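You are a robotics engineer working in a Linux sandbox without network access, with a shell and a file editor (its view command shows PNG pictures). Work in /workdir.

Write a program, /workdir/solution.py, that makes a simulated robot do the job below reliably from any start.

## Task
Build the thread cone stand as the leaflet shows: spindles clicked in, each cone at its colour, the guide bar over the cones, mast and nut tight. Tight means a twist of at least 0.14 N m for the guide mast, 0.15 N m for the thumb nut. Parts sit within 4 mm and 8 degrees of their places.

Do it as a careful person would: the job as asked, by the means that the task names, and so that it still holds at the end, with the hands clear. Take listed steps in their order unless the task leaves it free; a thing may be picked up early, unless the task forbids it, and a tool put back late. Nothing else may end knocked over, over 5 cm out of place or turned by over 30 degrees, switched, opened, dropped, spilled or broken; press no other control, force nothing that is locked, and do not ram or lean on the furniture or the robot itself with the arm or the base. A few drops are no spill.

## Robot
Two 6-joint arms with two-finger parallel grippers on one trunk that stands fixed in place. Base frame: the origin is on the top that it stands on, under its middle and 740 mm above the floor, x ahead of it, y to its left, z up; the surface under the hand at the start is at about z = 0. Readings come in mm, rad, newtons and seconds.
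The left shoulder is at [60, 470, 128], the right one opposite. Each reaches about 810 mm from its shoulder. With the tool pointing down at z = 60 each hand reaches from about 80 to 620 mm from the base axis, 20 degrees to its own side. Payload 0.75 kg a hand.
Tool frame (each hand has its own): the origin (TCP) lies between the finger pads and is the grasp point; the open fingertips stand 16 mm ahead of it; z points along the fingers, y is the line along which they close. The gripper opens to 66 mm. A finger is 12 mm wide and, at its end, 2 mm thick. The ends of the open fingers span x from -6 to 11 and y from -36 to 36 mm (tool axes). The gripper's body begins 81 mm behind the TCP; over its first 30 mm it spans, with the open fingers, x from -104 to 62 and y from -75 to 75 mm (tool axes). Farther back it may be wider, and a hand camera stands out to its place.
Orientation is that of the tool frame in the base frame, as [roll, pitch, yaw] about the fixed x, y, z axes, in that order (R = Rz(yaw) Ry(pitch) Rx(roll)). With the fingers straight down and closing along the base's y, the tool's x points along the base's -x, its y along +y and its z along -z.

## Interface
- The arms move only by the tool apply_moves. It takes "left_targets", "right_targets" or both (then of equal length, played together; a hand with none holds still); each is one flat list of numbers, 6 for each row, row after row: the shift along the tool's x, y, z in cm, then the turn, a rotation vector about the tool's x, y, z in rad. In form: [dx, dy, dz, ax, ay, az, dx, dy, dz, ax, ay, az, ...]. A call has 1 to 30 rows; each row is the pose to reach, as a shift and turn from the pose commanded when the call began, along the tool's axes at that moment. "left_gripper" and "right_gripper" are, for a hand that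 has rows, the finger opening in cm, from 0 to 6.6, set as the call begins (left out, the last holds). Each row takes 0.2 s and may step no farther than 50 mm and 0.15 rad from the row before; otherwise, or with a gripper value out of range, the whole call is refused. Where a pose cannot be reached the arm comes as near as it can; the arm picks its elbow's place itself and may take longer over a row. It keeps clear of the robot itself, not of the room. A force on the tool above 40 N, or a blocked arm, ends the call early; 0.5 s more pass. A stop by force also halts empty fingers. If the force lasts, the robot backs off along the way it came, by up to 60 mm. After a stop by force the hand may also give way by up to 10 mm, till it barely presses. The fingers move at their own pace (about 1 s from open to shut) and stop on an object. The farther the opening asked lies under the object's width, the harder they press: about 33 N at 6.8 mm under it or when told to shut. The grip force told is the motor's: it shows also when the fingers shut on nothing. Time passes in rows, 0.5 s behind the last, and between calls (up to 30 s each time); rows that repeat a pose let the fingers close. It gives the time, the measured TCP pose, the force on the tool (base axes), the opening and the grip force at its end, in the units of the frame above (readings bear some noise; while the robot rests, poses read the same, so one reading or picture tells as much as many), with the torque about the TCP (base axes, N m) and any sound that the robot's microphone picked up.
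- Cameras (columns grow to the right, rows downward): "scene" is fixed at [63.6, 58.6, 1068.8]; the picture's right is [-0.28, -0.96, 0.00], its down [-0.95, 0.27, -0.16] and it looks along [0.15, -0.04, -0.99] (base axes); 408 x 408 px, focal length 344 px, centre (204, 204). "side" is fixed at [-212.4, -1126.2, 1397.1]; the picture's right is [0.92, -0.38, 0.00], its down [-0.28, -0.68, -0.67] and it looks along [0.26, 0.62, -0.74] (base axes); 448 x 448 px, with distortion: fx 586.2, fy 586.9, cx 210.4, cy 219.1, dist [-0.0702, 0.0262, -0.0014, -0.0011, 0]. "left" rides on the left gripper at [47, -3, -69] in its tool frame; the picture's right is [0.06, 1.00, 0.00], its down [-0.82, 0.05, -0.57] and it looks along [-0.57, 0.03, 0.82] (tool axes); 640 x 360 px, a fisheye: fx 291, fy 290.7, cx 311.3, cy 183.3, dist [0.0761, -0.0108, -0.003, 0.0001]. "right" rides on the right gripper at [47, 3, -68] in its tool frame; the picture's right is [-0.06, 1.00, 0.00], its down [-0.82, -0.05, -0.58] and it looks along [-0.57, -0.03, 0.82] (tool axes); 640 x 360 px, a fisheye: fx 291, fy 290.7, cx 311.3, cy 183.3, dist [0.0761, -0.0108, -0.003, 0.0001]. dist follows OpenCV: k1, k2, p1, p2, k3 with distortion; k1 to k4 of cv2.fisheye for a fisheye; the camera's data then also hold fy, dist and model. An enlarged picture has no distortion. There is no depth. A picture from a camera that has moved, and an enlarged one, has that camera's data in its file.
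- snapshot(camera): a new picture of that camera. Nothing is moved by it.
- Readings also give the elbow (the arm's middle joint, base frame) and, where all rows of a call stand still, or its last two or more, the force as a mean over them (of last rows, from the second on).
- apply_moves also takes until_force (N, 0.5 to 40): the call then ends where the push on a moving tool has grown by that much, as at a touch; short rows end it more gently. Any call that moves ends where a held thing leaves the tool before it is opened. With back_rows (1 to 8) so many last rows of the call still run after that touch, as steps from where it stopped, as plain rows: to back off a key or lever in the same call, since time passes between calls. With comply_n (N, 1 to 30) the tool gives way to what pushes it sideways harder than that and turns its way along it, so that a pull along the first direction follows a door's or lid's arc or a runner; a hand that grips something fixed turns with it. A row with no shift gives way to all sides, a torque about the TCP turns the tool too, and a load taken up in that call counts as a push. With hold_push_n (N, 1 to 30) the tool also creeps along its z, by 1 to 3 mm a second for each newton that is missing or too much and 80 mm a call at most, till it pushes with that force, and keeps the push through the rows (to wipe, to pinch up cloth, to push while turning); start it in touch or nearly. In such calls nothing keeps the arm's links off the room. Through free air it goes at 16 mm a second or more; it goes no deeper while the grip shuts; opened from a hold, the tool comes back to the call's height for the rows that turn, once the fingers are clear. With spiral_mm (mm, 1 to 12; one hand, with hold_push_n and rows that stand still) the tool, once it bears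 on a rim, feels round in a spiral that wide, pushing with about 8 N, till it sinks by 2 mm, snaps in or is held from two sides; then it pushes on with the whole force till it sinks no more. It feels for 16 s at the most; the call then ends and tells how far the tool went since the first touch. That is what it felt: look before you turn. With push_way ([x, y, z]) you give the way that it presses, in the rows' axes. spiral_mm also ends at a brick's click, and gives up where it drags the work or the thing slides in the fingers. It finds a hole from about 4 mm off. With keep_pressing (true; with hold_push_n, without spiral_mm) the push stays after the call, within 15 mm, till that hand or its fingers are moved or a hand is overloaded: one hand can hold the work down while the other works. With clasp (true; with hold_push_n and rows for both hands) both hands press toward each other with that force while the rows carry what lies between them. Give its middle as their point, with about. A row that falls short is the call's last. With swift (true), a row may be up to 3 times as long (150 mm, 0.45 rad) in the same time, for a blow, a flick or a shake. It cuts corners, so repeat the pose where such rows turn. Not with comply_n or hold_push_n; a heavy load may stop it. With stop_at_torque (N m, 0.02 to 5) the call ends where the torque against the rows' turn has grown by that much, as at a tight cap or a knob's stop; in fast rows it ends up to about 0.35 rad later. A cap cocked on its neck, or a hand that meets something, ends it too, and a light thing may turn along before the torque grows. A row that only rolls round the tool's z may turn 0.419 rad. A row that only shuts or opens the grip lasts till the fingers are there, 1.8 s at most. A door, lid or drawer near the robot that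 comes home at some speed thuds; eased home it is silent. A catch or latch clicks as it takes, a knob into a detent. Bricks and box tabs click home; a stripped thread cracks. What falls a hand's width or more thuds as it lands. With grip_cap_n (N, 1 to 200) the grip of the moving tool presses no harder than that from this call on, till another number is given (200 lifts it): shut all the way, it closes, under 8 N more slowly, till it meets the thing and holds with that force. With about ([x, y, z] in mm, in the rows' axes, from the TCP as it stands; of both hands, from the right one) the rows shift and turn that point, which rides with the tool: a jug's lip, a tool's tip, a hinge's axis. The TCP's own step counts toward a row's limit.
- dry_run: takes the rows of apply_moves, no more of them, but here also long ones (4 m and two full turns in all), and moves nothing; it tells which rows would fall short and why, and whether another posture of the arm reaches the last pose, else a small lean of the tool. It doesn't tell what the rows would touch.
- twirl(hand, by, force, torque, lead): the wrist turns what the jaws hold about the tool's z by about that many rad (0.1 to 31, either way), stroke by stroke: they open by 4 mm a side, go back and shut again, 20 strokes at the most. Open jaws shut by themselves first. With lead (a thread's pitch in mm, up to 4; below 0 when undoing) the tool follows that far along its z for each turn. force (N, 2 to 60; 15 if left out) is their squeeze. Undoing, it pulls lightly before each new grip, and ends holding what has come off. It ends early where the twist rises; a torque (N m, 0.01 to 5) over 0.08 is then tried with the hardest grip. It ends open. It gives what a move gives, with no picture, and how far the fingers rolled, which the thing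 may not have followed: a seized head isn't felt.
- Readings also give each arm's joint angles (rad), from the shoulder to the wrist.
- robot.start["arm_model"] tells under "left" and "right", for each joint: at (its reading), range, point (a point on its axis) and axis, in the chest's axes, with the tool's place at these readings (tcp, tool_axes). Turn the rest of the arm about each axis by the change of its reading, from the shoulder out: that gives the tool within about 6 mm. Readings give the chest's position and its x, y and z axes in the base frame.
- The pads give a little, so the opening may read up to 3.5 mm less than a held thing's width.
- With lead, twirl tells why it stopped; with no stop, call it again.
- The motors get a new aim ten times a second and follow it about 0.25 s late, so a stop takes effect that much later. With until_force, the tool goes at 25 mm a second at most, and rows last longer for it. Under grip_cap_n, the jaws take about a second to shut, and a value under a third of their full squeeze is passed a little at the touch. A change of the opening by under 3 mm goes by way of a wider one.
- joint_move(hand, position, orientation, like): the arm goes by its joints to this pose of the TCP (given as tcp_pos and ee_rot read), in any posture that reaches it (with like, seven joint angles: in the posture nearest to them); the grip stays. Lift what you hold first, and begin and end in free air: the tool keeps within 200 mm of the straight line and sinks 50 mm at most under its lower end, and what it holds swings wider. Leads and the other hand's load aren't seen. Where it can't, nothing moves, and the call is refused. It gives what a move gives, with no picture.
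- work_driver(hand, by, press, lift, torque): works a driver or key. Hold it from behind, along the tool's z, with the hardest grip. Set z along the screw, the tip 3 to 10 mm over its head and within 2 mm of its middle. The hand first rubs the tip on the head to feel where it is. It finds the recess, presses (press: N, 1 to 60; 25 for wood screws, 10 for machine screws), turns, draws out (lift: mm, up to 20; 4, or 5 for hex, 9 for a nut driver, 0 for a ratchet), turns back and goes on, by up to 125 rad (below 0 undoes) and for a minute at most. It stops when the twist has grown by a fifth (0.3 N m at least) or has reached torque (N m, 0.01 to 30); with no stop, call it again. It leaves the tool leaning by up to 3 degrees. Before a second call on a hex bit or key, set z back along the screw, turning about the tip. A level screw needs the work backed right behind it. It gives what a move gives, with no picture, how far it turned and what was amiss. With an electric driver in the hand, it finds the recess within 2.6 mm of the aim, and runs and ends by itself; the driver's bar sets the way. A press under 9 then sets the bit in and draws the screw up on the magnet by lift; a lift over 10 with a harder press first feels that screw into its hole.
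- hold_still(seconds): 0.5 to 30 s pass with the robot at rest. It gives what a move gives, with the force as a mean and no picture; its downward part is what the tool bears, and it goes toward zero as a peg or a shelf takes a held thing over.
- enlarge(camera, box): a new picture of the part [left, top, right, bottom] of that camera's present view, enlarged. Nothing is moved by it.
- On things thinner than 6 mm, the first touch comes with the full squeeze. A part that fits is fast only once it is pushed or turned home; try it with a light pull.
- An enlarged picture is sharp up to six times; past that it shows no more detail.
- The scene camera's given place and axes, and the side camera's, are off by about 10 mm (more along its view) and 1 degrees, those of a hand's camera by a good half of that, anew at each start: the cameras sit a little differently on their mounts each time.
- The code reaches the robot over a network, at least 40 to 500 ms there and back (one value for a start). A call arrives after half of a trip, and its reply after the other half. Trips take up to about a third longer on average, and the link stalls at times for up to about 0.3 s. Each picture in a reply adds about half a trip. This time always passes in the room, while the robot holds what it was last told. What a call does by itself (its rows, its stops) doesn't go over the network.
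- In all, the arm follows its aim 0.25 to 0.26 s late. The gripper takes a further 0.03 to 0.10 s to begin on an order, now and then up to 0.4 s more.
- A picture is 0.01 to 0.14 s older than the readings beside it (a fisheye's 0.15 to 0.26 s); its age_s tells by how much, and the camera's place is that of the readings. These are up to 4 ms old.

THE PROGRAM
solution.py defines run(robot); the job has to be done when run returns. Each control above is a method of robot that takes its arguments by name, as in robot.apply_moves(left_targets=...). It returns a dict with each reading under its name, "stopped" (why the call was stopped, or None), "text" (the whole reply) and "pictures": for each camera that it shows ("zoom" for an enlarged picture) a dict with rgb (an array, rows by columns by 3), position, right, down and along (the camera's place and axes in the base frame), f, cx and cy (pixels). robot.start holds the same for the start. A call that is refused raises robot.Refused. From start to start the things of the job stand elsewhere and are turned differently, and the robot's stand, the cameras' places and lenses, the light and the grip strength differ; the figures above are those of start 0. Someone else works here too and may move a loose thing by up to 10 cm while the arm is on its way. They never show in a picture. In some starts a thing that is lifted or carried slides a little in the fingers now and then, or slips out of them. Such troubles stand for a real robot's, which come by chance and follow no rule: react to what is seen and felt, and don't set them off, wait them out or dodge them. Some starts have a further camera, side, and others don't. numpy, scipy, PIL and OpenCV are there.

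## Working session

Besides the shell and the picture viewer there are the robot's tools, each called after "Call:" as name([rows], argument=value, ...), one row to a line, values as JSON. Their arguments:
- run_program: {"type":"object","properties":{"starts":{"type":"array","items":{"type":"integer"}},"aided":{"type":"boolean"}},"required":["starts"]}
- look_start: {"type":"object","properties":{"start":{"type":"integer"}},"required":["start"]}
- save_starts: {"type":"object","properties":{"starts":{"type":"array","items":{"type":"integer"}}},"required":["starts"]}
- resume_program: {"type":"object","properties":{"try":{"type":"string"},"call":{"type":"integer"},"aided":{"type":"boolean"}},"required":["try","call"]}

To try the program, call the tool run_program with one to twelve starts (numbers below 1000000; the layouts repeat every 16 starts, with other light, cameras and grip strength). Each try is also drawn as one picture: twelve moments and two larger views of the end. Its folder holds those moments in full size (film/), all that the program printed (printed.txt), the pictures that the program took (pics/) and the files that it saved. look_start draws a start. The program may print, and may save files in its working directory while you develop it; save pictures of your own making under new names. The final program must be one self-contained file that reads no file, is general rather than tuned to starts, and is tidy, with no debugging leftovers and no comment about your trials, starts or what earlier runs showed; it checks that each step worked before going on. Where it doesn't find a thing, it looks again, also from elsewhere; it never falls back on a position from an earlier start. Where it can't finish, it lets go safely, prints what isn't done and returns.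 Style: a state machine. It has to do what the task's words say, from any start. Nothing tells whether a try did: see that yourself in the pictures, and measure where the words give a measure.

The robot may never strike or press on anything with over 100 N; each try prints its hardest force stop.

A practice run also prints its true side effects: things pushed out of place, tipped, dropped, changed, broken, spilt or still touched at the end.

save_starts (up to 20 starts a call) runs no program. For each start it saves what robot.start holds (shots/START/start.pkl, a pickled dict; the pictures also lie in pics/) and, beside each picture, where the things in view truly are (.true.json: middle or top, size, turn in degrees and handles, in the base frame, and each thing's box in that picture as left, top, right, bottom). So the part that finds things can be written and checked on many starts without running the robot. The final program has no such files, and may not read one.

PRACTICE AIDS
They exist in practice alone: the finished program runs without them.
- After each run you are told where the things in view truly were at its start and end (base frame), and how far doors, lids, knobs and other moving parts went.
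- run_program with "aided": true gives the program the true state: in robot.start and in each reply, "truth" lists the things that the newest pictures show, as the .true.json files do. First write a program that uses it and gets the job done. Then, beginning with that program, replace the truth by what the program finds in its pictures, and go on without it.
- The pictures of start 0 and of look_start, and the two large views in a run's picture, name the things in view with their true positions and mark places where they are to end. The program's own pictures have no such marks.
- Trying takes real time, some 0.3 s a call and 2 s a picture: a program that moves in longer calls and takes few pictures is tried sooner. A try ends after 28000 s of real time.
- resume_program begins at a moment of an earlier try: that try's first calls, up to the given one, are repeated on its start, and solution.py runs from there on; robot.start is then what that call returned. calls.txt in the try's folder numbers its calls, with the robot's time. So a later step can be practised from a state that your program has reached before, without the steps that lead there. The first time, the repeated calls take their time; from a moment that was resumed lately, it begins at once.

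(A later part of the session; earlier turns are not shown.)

View /workdir/runs/044_start125/film.png

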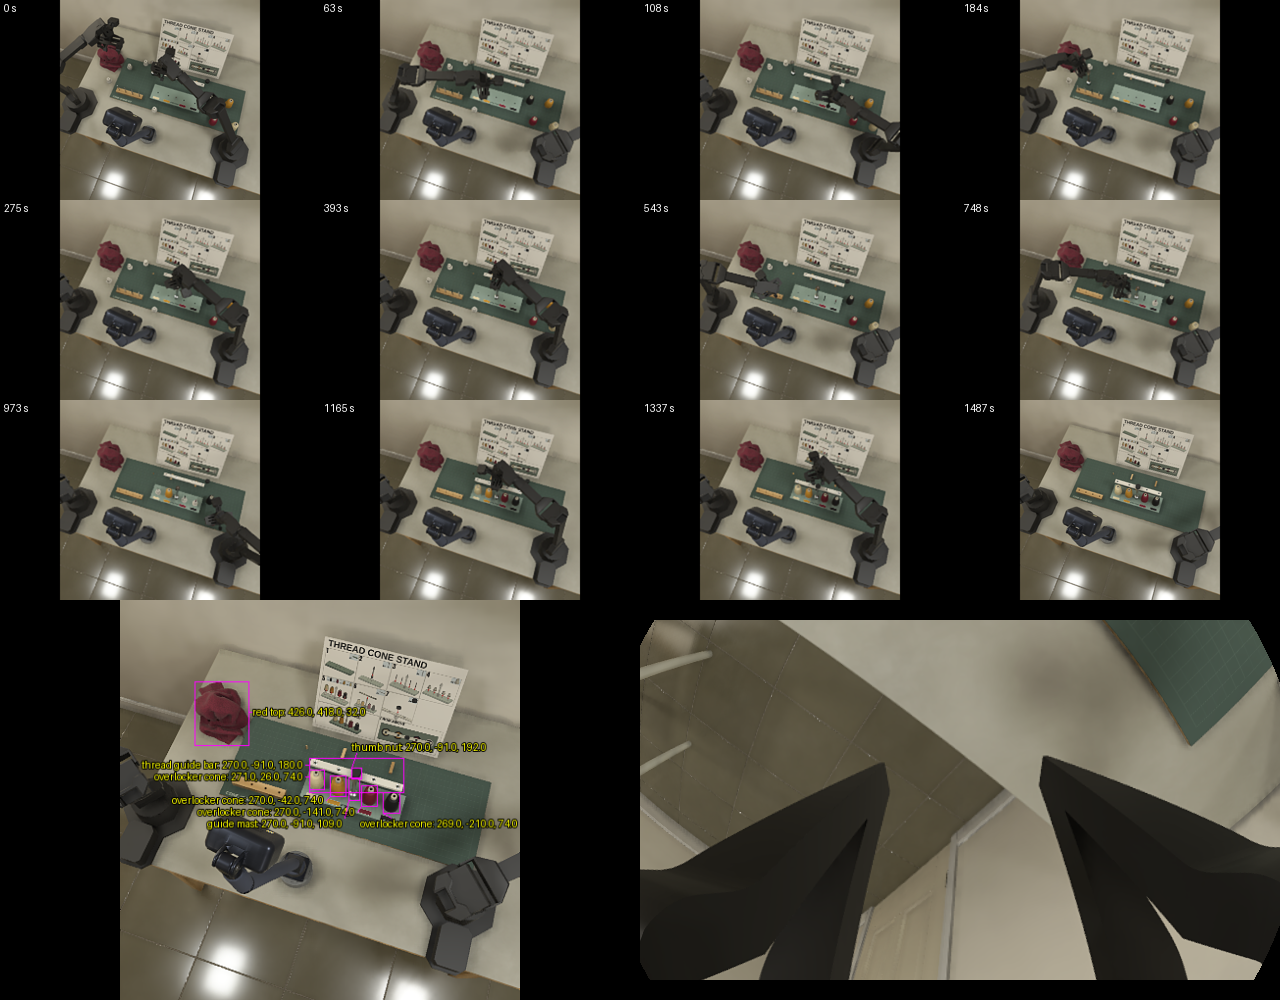

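```bash
cd /workdir; cmp solution.py tmp/solution_044.py && echo same; wc -l solution.py; ls runs | tail -14
```

```text
same
2736 solution.py
042_start107
043_start107
044_start111
044_start112
044_start113
044_start117
044_start118
044_start119
044_start120
044_start121
044_start122
044_start123
044_start124
044_start125
```

```bash
cd /workdir; for s in 113 122 117 121 125 124; do echo "=== $s"; cat runs/044_start$s/printed.txt; ls runs/044_start$s | tr '\n' ' '; echo; done
```

```text
=== 113
place: the left arm was stopped: stopped in row 3 (left hand): the force on the tool passed its limit at 40 N (the readings are from after the stop); the commanded pose is now the measured one
The stand is built.
calls.txt film film.png pics printed.txt solution.py 
=== 122
place: the left arm was stopped: stopped in row 4 (left hand): the force on the tool passed its limit at 40 N (the readings are from after the stop); the commanded pose is now the measured one
The stand is built.
calls.txt film film.png pics printed.txt solution.py 
=== 117
pick: the red cone is not where it was
let_go: the right arm did not get there
fasten: the right arm did not get there
The stand is built.
calls.txt film film.png pics printed.txt solution.py 
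=== 121
pick: the amber cone is not where it was
The stand is built.
calls.txt film film.png pics printed.txt solution.py 
=== 125
pick: the mast does not show in the fingers
place: the mast does not show in the fingers
carry_on: the mast does not show in the fingers
carry_on: the mast does not show in the fingers
carry_on: the mast does not show in the fingers
put_away: the mast does not show in the fingers
place: the right arm was stopped: stopped in row 8 (right hand): the held thing left the tool; the commanded pose is now the measured one
pick: the nut is not where it was
The stand is built.
calls.txt film film.png pics printed.txt solution.py 
=== 124
place: the right arm was stopped: stopped in row 25 (right hand): the held thing left the tool; the commanded pose is now the measured one
The stand is built.
calls.txt film film.png pics printed.txt solution.py 
```

```bash
cd /workdir; head -c 1500 runs/044_start121/calls.txt; echo; wc runs/044_start121/calls.txt; grep -n "stop_at_torque" runs/044_start121/calls.txt | cut -c1-260 | head -40
```

```text
1 1.1 s joint_move
2 6.5 s apply_moves
3 7.3 s joint_move
4 13.9 s apply_moves
5 15.1 s apply_moves
6 15.1 s snapshot
7 15.2 s enlarge
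8 15.5 s enlarge
9 15.7 s enlarge
10 15.9 s enlarge
11 16.1 s enlarge
12 16.4 s enlarge
13 16.6 s enlarge
14 16.8 s enlarge
15 17.1 s enlarge
16 47.1 s snapshot
17 47.2 s enlarge
18 47.4 s enlarge
19 47.6 s enlarge
20 47.7 s enlarge
21 68.5 s apply_moves
22 68.5 s snapshot
23 73.1 s apply_moves
24 73.2 s snapshot
25 77.0 s apply_moves
26 77.0 s snapshot
27 81.5 s apply_moves
28 81.6 s snapshot
29 86.2 s apply_moves
30 86.3 s snapshot
31 92.4 s apply_moves
32 92.5 s snapshot
33 99.8 s apply_moves
34 101.4 s apply_moves
35 106.5 s apply_moves
36 106.5 s snapshot
37 111.4 s apply_moves
38 111.5 s snapshot
39 115.1 s apply_moves
40 115.2 s snapshot
41 120.1 s apply_moves
42 120.2 s snapshot
43 124.7 s apply_moves
44 124.8 s snapshot
45 131.7 s apply_moves
46 131.8 s snapshot
47 139.6 s apply_moves
48 142.2 s apply_moves
49 148.5 s apply_moves
50 148.6 s snapshot
51 148.8 s enlarge
52 150.4 s apply_moves
53 151.7 s apply_moves
54 152.5 s apply_moves
55 154.1 s apply_moves
56 156.2 s apply_moves
57 156.3 s enlarge
58 160.6 s apply_moves
59 160.7 s snapshot
60 160.9 s enlarge
61 162.0 s apply_moves
62 163.2 s apply_moves
63 164.0 s apply_moves
64 164.7 s apply_moves
65 165.5 s apply_moves
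66 167.1 s apply_moves
67 168.4 s apply_moves
68 169.8 s apply_moves
69 172.0 s apply_moves
70 173.8 s apply_moves
71 173.8 s snapshot
72 174.2 s enlarge
73 181.1 s
  734  2936 16862 runs/044_start121/calls.txt
```

```bash
cd /workdir; grep -n "def " src/k_job.py | head -80; cat dev/yq.py; cat dev/dj.py | head -120
```

```text
10:    def __init__(self, robot):
20:    def run(self, state):
30:    def use(self, hand):
37:    def begin(self):
43:    def survey(self):
53:    def calibrate(self):
60:    def search(self):
73:    def choose(self):
100:    def free_up(self):
115:    def pick(self):
119:    def set_down(self):
124:    def place(self):
136:    def let_go(self):
144:    def inspect(self):
160:    def straighten(self):
178:    def fasten(self):
190:    def recover(self):
205:    def carry_on(self):
209:    def put_away(self):
223:    def give_up(self):
229:    def finish(self):
238:def run(robot):
def run(robot):
    def show(r):
        print({k: r[k] for k in ('left_tcp_pos','left_wrist_force','left_width','left_finger_force','left_joint angles')})
    show(robot.start)
    r=robot.snapshot(camera='left')
    for c in ('left','scene'):
        for t in robot.snapshot(camera=c).get('truth',[]):
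            if 'mast' in t['name'] or 'base' in t['name']: print(c,{k:v for k,v in t.items() if k in('name','centre','tilt','yaw')})


import os, pickle, sys, time, traceback
np.set_printoptions(linewidth=220,precision=1,suppress=True)
LOG=[]; STATE=['']; NOTES=open('notes.txt','a')
class Counter:
    def __init__(s,robot,n=0): s.__dict__.update(_r=robot,n=n,start=robot.start,Refused=robot.Refused,truth=robot.start.get('truth'))
    def __getattr__(s,name):
        f=getattr(s._r,name)
        def g(**k):
            s.n+=1; r=f(**k)
            if r.get('truth'): s.truth=r['truth']
            new={k:v for k,v in r.items() if not k.startswith(('left','right','chest')) and k not in('time_s','text','pictures','truth','stopped')}
            if name=='dry_run' and 'short' in r['text']: note('  DRY',r['text'][:150])
            if r.get('heard') or r.get('stopped'): note('  reply',name,r.get('heard'),(r.get('stopped') or '')[:75])
            return r
        return g
def note(*a):
    print(f'[{JOB.link.robot.n if JOB else 0}]',*a,file=NOTES,flush=True)
JOB=None
def _name(shape): return next((k for k,o in globals().items() if o is shape),None)
_picture=Link.picture
def picture(self,camera,box=None):
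    v=_picture(self,camera,box); v.n=self.robot.n; v.file=f"{v.n:03d}_{camera if box is None else 'zoom'}.png"; v.state=STATE[0]; v.fits=[]; v.camera=camera
    v.q={h.side:h.q for h in JOB.hands}.get(camera); flush(); LOG.append(v); return v
Link.picture=picture
def flush():
    for i,v in enumerate(LOG[:-8]):
        if not isinstance(v,dict): LOG[i]=slim(v)
def slim(v):
    if isinstance(v,dict): return v
    d={k:x for k,x in v.__dict__.items() if k not in('rgb','cache')}; d['covers']=[(_name(s),T) for s,T in v.covers]; return d
_fit_shape=fit_shape
def fit_shape(shape,prior,spread,view,*a,**k):
    r=_fit_shape(shape,prior,spread,view,*a,**k); d=difference(r[0],prior)
    if hasattr(view,'fits'): view.fits.append((_name(shape),prior,spread,r[0],r[1]))
    if STATE[0] not in('survey','search'):
        rel=inverse(JOB.layout.base)@r[0]
        note('  fit',_name(shape),'%.2f'%r[1],'moved',d[:3],np.degrees(d[3:]),'at',rel[:3,3],np.degrees(rel[:2,2]))
    return r
_fit_edges=Bench.fit_edges
def fit_edges(self,view,doubt,*a,**k):
    T=view.T; r=_fit_edges(self,view,doubt,*a,**k); d=difference(view.T,T); view.edges=r[2:]; view.predicted=T
    note('  look',r[2:],d[:3],np.degrees(d[3:]),'sd %.1f'%np.sqrt(np.diag(doubt)[:3].max()),'base',r[1][:2,3],'%.2f'%np.degrees(yaw_of(r[1]))); return r
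Bench.fit_edges=fit_edges
TRACE=[]
def tracing(name):
    f=getattr(Arm,name)
    def g(self,*a,**k):
        r=f(self,*a,**k); p=carry(inverse(JOB.layout.base),self.held[:3,3] if self.part else self.tool[:3,3]); TRACE.append(f"{name[:2]}{p[0]:.1f},{p[1]:.1f},{p[2]:.1f}"+(f"(F{self.read('wrist_force')[2]:.0f})" if name=='sink' else '')); return r
    setattr(Arm,name,g)
for _n in('steer','sink','glide'): tracing(_n)
_follow=Arm.follow
def follow(self,path,grip=None,free=True,**k):
    _follow(self,path,grip,free,**k)
    if free and len(path) and np.abs(path[-1]-self.q).max()>.022: note('  MISS',(path[-1]-self.q)*1000,self.learnt_lag.ravel()*1000)
Arm.follow=follow
_twist=Hand.twist
def twist(self):
    r=_twist(self); TRACE.append('%.2f:%.2f'%(self.q[5],r)); return r
Hand.twist=twist
def traced(cls,name):
    f=getattr(cls,name)
    def g(self,*a,**k):
        del TRACE[:-1]
        try: r=f(self,*a,**k)
        except Trouble: note(' ',name,'FAILED',*TRACE); raise
        note(' ',name,r if r is not None else '',*TRACE,'tw %.2f'%_twist(self) if name=='stroke' else ''); return r
    setattr(cls,name,g)
for _n in('feed','lower','click','settle','stroke'): traced(Hand,_n)
_fingers=Arm.fingers
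def fingers(self,opening,*a,**k):
    _fingers(self,opening,*a,**k)
    if opening==0: note('  shut',self.width,self.read('finger_force'))
Arm.fingers=fingers
_take=Surveyor.take_stock
def take_stock(self,finder,*a):
    L=self.layout; before={p:p.T for p in L.parts}; t=time.process_time(); _take(self,finder,*a); n=JOB.link.robot.n
    note('  stock %.0fs'%(time.process_time()-t),'lost',*map(str,L.lost()),'|',*[f"{p}:{p.T[:3,3]},{np.degrees(tilt_of(p.T)):.0f}".replace('  ',' ') for p in L.parts if p.T is not None and (before[p] is None or p.shape.apart(before[p],p.T)>5)])
    im=np.ascontiguousarray(finder.view.rgb[:,:,::-1].clip(0,255).astype(np.uint8)); cv2.imwrite(f'table_{n}.jpg',im,[cv2.IMWRITE_JPEG_QUALITY,97])
    pickle.dump({k:x for k,x in finder.view.__dict__.items() if k in('size','focal','centre','fisheye','told','T','hand')},open(f'table_{n}.pkl','wb'))
    for s,T in L.solids():
        for u in finder.view.project(carry(T,Sighting(s,T,finder.view,True).points)): cv2.circle(im,tuple(np.clip(u,-9,5000).round().astype(int).tolist()),0,(255,0,255),-1)
    cv2.imwrite(f'stock_{n}.jpg',im)
Surveyor.take_stock=take_stock
_ffit=Finder.fit
def ffit(self,part,T):
    r=_ffit(self,part,T)
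    if r[0]>.3 and JOB.troubles: note('    try',part,'%.2f'%r[0],r[1][:3,3],'%.0f'%np.degrees(tilt_of(r[1])))
    return r
Finder.fit=ffit
def checkpoint(job,state):
    G=globals(); named={id(v):k for k,v in G.items() if (isinstance(v,type) and v.__module__==View.__module__) or (k.isupper() and k!='JOB' and type(v).__module__==View.__module__)}
    for k,v in KINDS.items():
        named[id(v)]='@kind:'+k
    class P(pickle.Pickler):
        def persistent_id(s,o):
            if o is job.link.robot: return '@robot'
            if o is job.layout.pictures: return '@pictures'
            if any(o is h.lens.rgb for h in job.hands): return '@none'
            for c,b in job.surveyor.backgrounds.items():
                if o is b:
                    f=os.path.abspath(f'bg_{c}.pkl')
                    if not os.path.exists(f): pickle.dump([x.astype(np.float16) for x in b],open(f,'wb'))
                    return '@bg:'+c
            if isinstance(o,dict) and 'pictures' in o and o is job.link.readings: return '@readings'
            return named.get(id(o))
    for h in job.hands: h.newest=(None,None)
    with open(f'ck_{job.link.robot.n}.pkl','wb') as f: pickle.dump((job.link.robot.n,state.__name__,{k:v for k,v in job.link.readings.items() if k!='pictures'}),f); P(f).dump(job)
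def restore(path,robot):
    with open(path,'rb') as f:
        n,state,readings=pickle.load(f); c=Counter(robot,n)
        class U(pickle.Unpickler):
            def persistent_load(s,k):
                return tuple(x.astype(np.float32) for x in pickle.load(open(os.path.dirname(path)+f'/bg_{k[4:]}.pkl','rb'))) if k.startswith('@bg:') else c if k=='@robot' else None if k=='@none' else readings if k=='@readings' else Bench().pictures if k=='@pictures' else KINDS[k[6:]] if k.startswith('@kind:') else globals()[k]
        job=U(f).load()
    return job,getattr(job,state)
def tru(name,cam='scene'):
    return [(t['centre'],t.get('tilt'),t['yaw']) for t in JOB.link.robot.snapshot(camera=cam).get('truth',[]) if name in t['name']]
RESUME=None; UNTIL=None
```

```bash
cd /workdir; cat src/k_job.py
```

```text
# ---------------------------------------------------------------- the state machine

class Job:
    """Each state is a method that does its work and returns the next state."""

    PATIENCE = 16

    def __init__(self, robot):
        self.link, self.layout = Link(robot), Layout()
        self.hands = [Hand(self.link, side, self.layout) for side in ("left", "right")]
        self.layout.shoulders = [hand.linkage.shoulder for hand in self.hands]
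        self.planner, self.surveyor = Planner(self.layout, self.hands), Surveyor(self.layout)
        self.hand = self.hands[0]
        self.seat = self.transfer = self.awkward = None
        self.troubles = self.in_a_row = 0
        self.in_line = False

    def run(self, state):
        while state:
            try:
                state = state()
            except (Trouble, ArithmeticError, IndexError, ValueError, cv2.error) as trouble:
                print(f"{state.__name__}: {trouble}")
                self.troubles += 1
                self.in_a_row += 1
                state = self.recover if self.in_a_row < self.PATIENCE else self.give_up

    def use(self, hand):
        """Only one arm is over the table at a time."""
        if hand is not self.hand:
            self.hand.park()
        self.hand = hand
        return hand

    def begin(self):
        for hand in self.hands:
            self.hand = hand
            hand.withdraw()
        return self.survey

    def survey(self):
        """Looks over the table with the fixed cameras."""
        for hand in self.hands:
            hand.park()
        self.transfer = None
        for camera in ("scene", "side"):
            if camera in self.link.robot.start["pictures"] and (camera == "scene" or self.layout.lost()):
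                self.surveyor.survey(camera, table_view(self.link, camera))
        return self.search if self.layout.base is None else self.calibrate

    def calibrate(self):
        for k, hand in enumerate(self.hands):
            if hand.calibration.mount_sighting is None:
                self.use(hand).calibrate()
                self.layout.shoulders[k] = hand.linkage.shoulder + hand.calibration.theta[10:13]
        return self.search if self.layout.lost() else self.choose

    def search(self):
        """Looks for what is lost with the hands' cameras."""
        for hand in self.hands:
            for q in hand.lookouts():
                if self.layout.base is None:
                    self.use(hand).go(q, 66)
                    if self.surveyor.anchor(hand.aimed(self.link.picture(hand.side)), hand.calibration.doubt(hand.q)):
                        return self.survey
                elif self.layout.lost():
                    self.use(hand).go(q, 66)
                    self.surveyor.take_stock(Finder(self.layout, hand.look()), self.troubles > 0)
        return self.give_up if self.layout.base is None else self.choose

    def choose(self):
        """Decides on the next step of the leaflet."""
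        layout, self.transfer = self.layout, None
        seats = [seat for seat in layout.seats if not seat.done]
        if not seats or self.in_a_row >= self.PATIENCE:
            return self.give_up if seats else self.straighten
        self.seat = seats[0]
        seats = [seat for seat in seats if seat.kind is self.seat.kind]
        loose = [part for part in layout.parts
                 if part.T is not None and not part.seat and any(seat.takes(part) for seat in seats)]
        kind = self.seat.kind
        for seat in seats:
            there = [part for part in loose
                     if seat.takes(part) and (layout.engaged if kind.thread else layout.sits)(seat, part.T)]
            if there and not seat.part and kind.name != "spindle":
                seat.fill(there[0], not kind.thread)
            if seat.part:
                self.seat = seat
                return self.inspect
        if not loose:
            self.in_a_row += 4
            raise Trouble(f"no part for the {self.seat} is to be found")
        loose = [part for part in loose if any(layout.crowds(part, seat) for seat in seats)] or loose
        self.transfer = self.planner.next_transfer(seats, loose)
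        self.awkward = min(loose, key=lambda part: part.failures)
        return self.pick if self.transfer else self.free_up

    def free_up(self):
        """Looks closely at a part that no hand can take, and pushes it out into the open."""
        part, expected = self.awkward, self.awkward.T
        part.failures += 1
        hand = self.use(min(self.hands, key=lambda hand: length(hand.linkage.shoulder - expected[:3, 3])))
        part.T = hand.observe(part, [expected], part.shape.wobble(expected, 3.0))
        if part.T is None:
            self.layout.misled.append((part.kind, expected))
            raise Trouble(f"the {part} is not where it was")
        hand, run_, shift = self.planner.shove(part)
        self.use(hand).shove(*run_)
        part.T, part.doubt = shifted(part.T, shift), 5.0
        self.in_a_row += 1
        return self.survey

    def pick(self):
        self.use(self.transfer.hand).pick(self.transfer)
        return self.place if self.transfer.seat else self.set_down

    def set_down(self):
        self.hand.set_down(self.transfer.goal)
        self.in_a_row += 1
        return self.choose

    def place(self):
        hand, seat = self.hand, self.transfer.seat
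        self.link.heard.clear()
        hand.enter(seat)
        if seat.kind.name == "nut":
            hand.stroke()
        else:
            hand.lower(self.layout.seat_pose(seat, seat.kind.rest + seat.kind.thread))
        if seat.kind.name == "spindle":
            hand.click()
        return self.let_go

    def let_go(self):
        hand, self.seat = self.hand, self.transfer.seat
        hand.part.T = hand.held
        self.seat.fill(hand.part, False)
        hand.release(hand.grasp.opening)
        self.seat.fast = hand.clicked() if self.seat.kind.name == "spindle" else not self.seat.kind.thread
        return self.inspect

    def inspect(self):
        """Checks the part on the seat, where it may have slid down; one that sits wrong is loose again."""
        layout, seat, part = self.layout, self.seat, self.seat.part
        rest, check = layout.turned_seat(seat, part.T), layout.engaged if seat.kind.thread and not seat.fast else layout.sits
        steps = 0 if seat.kind.thread else int(length((part.T - rest)[:3, 3]) / 2)
        guesses = blend(part.T, rest, np.linspace(0, 1, steps + 1))
        part.T = self.hand.observe(part, guesses, part.shape.wobble(part.T, 1.5), lambda T: check(seat, T))
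        if seat.fast and layout.sits(seat, part.T):
            seat.done, self.in_a_row = True, self.in_a_row * (seat.kind.name == "nut")
            part.T = layout.turned_seat(seat, part.T)
            return self.choose
        if seat.kind.thread and layout.engaged(seat, part.T):
            return self.straighten if seat.kind.guide else self.fasten
        seat.vacate()
        raise Trouble(f"the {part} does not sit right")

    def straighten(self):
        """Brings the bar into line over the cones, where it is not; further swings aim past what the last one left."""
        layout, bar, nut, aim = self.layout, self.layout.part("bar"), self.layout.seats[-1], 0.0
        for swings in range(5):
            spread = freedom(bar.T, bar.T[:3, 3], 0.5 * np.eye(3), np.diag([0.006, 0.006, 0.03]))
            found = self.hand.observe(bar, bar.T @ pose(about(2, span(np.pi / 2, 0.03))), spread)
            if found is None:
                raise Trouble("the bar does not show on the mast")
            askew = np.arctan(np.tan(yaw_of(inverse(layout.base) @ found)))
            bar.T = layout.seat_pose(bar.seat) @ pose(about(2, askew))
            self.in_line = abs(askew) < (0.028 if nut.done else 0.02)
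            if self.in_line:
                return self.finish if nut.done else self.fasten
            nut.fast, nut.done, nut.twist = False, False, 0.0
            aim = np.clip(aim - 0.8 * askew, -0.05, 0.05) if swings else 0.0
            self.use(self.planner.swinging(bar)).swing(bar, layout.seat_pose(bar.seat) @ pose(about(2, aim)))
        raise Trouble("the bar does not stay in line")

    def fasten(self):
        """One stroke on the mast or the nut. It is tight after one firm twist, or after two sufficient ones in a row."""
        seat, self.in_line = self.seat, False
        seat.strokes += 1
        if seat.strokes > 25:
            return self.give_up
        hand, T = self.planner.screwing(seat)
        before, seat.twist = seat.twist, self.use(hand).screw(seat.part, T)
        seat.fast = seat.twist > hand.FIRM or min(before, seat.twist) > hand.SUFFICIENT
        seat.part.T = self.layout.seat_pose(seat, max(seat.part.T[2, 3] - 1, seat.kind.rest))
        return self.inspect

    def recover(self):
        """After any trouble: saves a part that is still held; else gets clear and looks anew."""
        hand, transfer = self.hand, self.transfer
        if hand.holds_something:
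            transfer.troubles += 1
            if transfer.seat and self.layout.engaged(transfer.seat, hand.held):
                return self.let_go
            return self.carry_on if transfer.troubles < 5 else self.put_away
        if transfer:
            transfer.part.failures += 1
        if hand.part:
            hand.part.T = None
        hand.back_off()
        return self.survey

    def carry_on(self):
        self.hand.regain()
        return self.place if self.transfer.seat else self.set_down

    def put_away(self):
        """Sets down a part that does not get to its goal, to take it anew."""
        hand, part = self.hand, self.hand.part
        part.failures += 1
        self.transfer.condemn()
        spot = self.planner.refuge(hand) if self.transfer.troubles < 8 else None
        if spot is not None and self.transfer.troubles < 6:
            hand.set_down(spot)
            return self.survey
        if spot is not None:
            hand.travel(shifted(hand.tool_for(spot, [60]), 60 * UP))
        hand.lay_down()
        return self.survey

    def give_up(self):
        hand = self.hand
        if self.in_a_row < self.PATIENCE + 2:
            hand.lay_down() if hand.holds_something else hand.back_off()
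        return self.finish

    def finish(self):
        if self.in_a_row < self.PATIENCE + 4:
            self.hand.park()
        missing = [str(seat) for seat in self.layout.seats if not seat.done] if self.layout.seats else ["all (no base found)"]
        missing += [] if self.in_line else ["bar in line over the cones"]
        print("Not done: " + ", ".join(missing) if missing else "The stand is built.")
        return None


def run(robot):
    job = Job(robot)
    job.run(job.begin)
```

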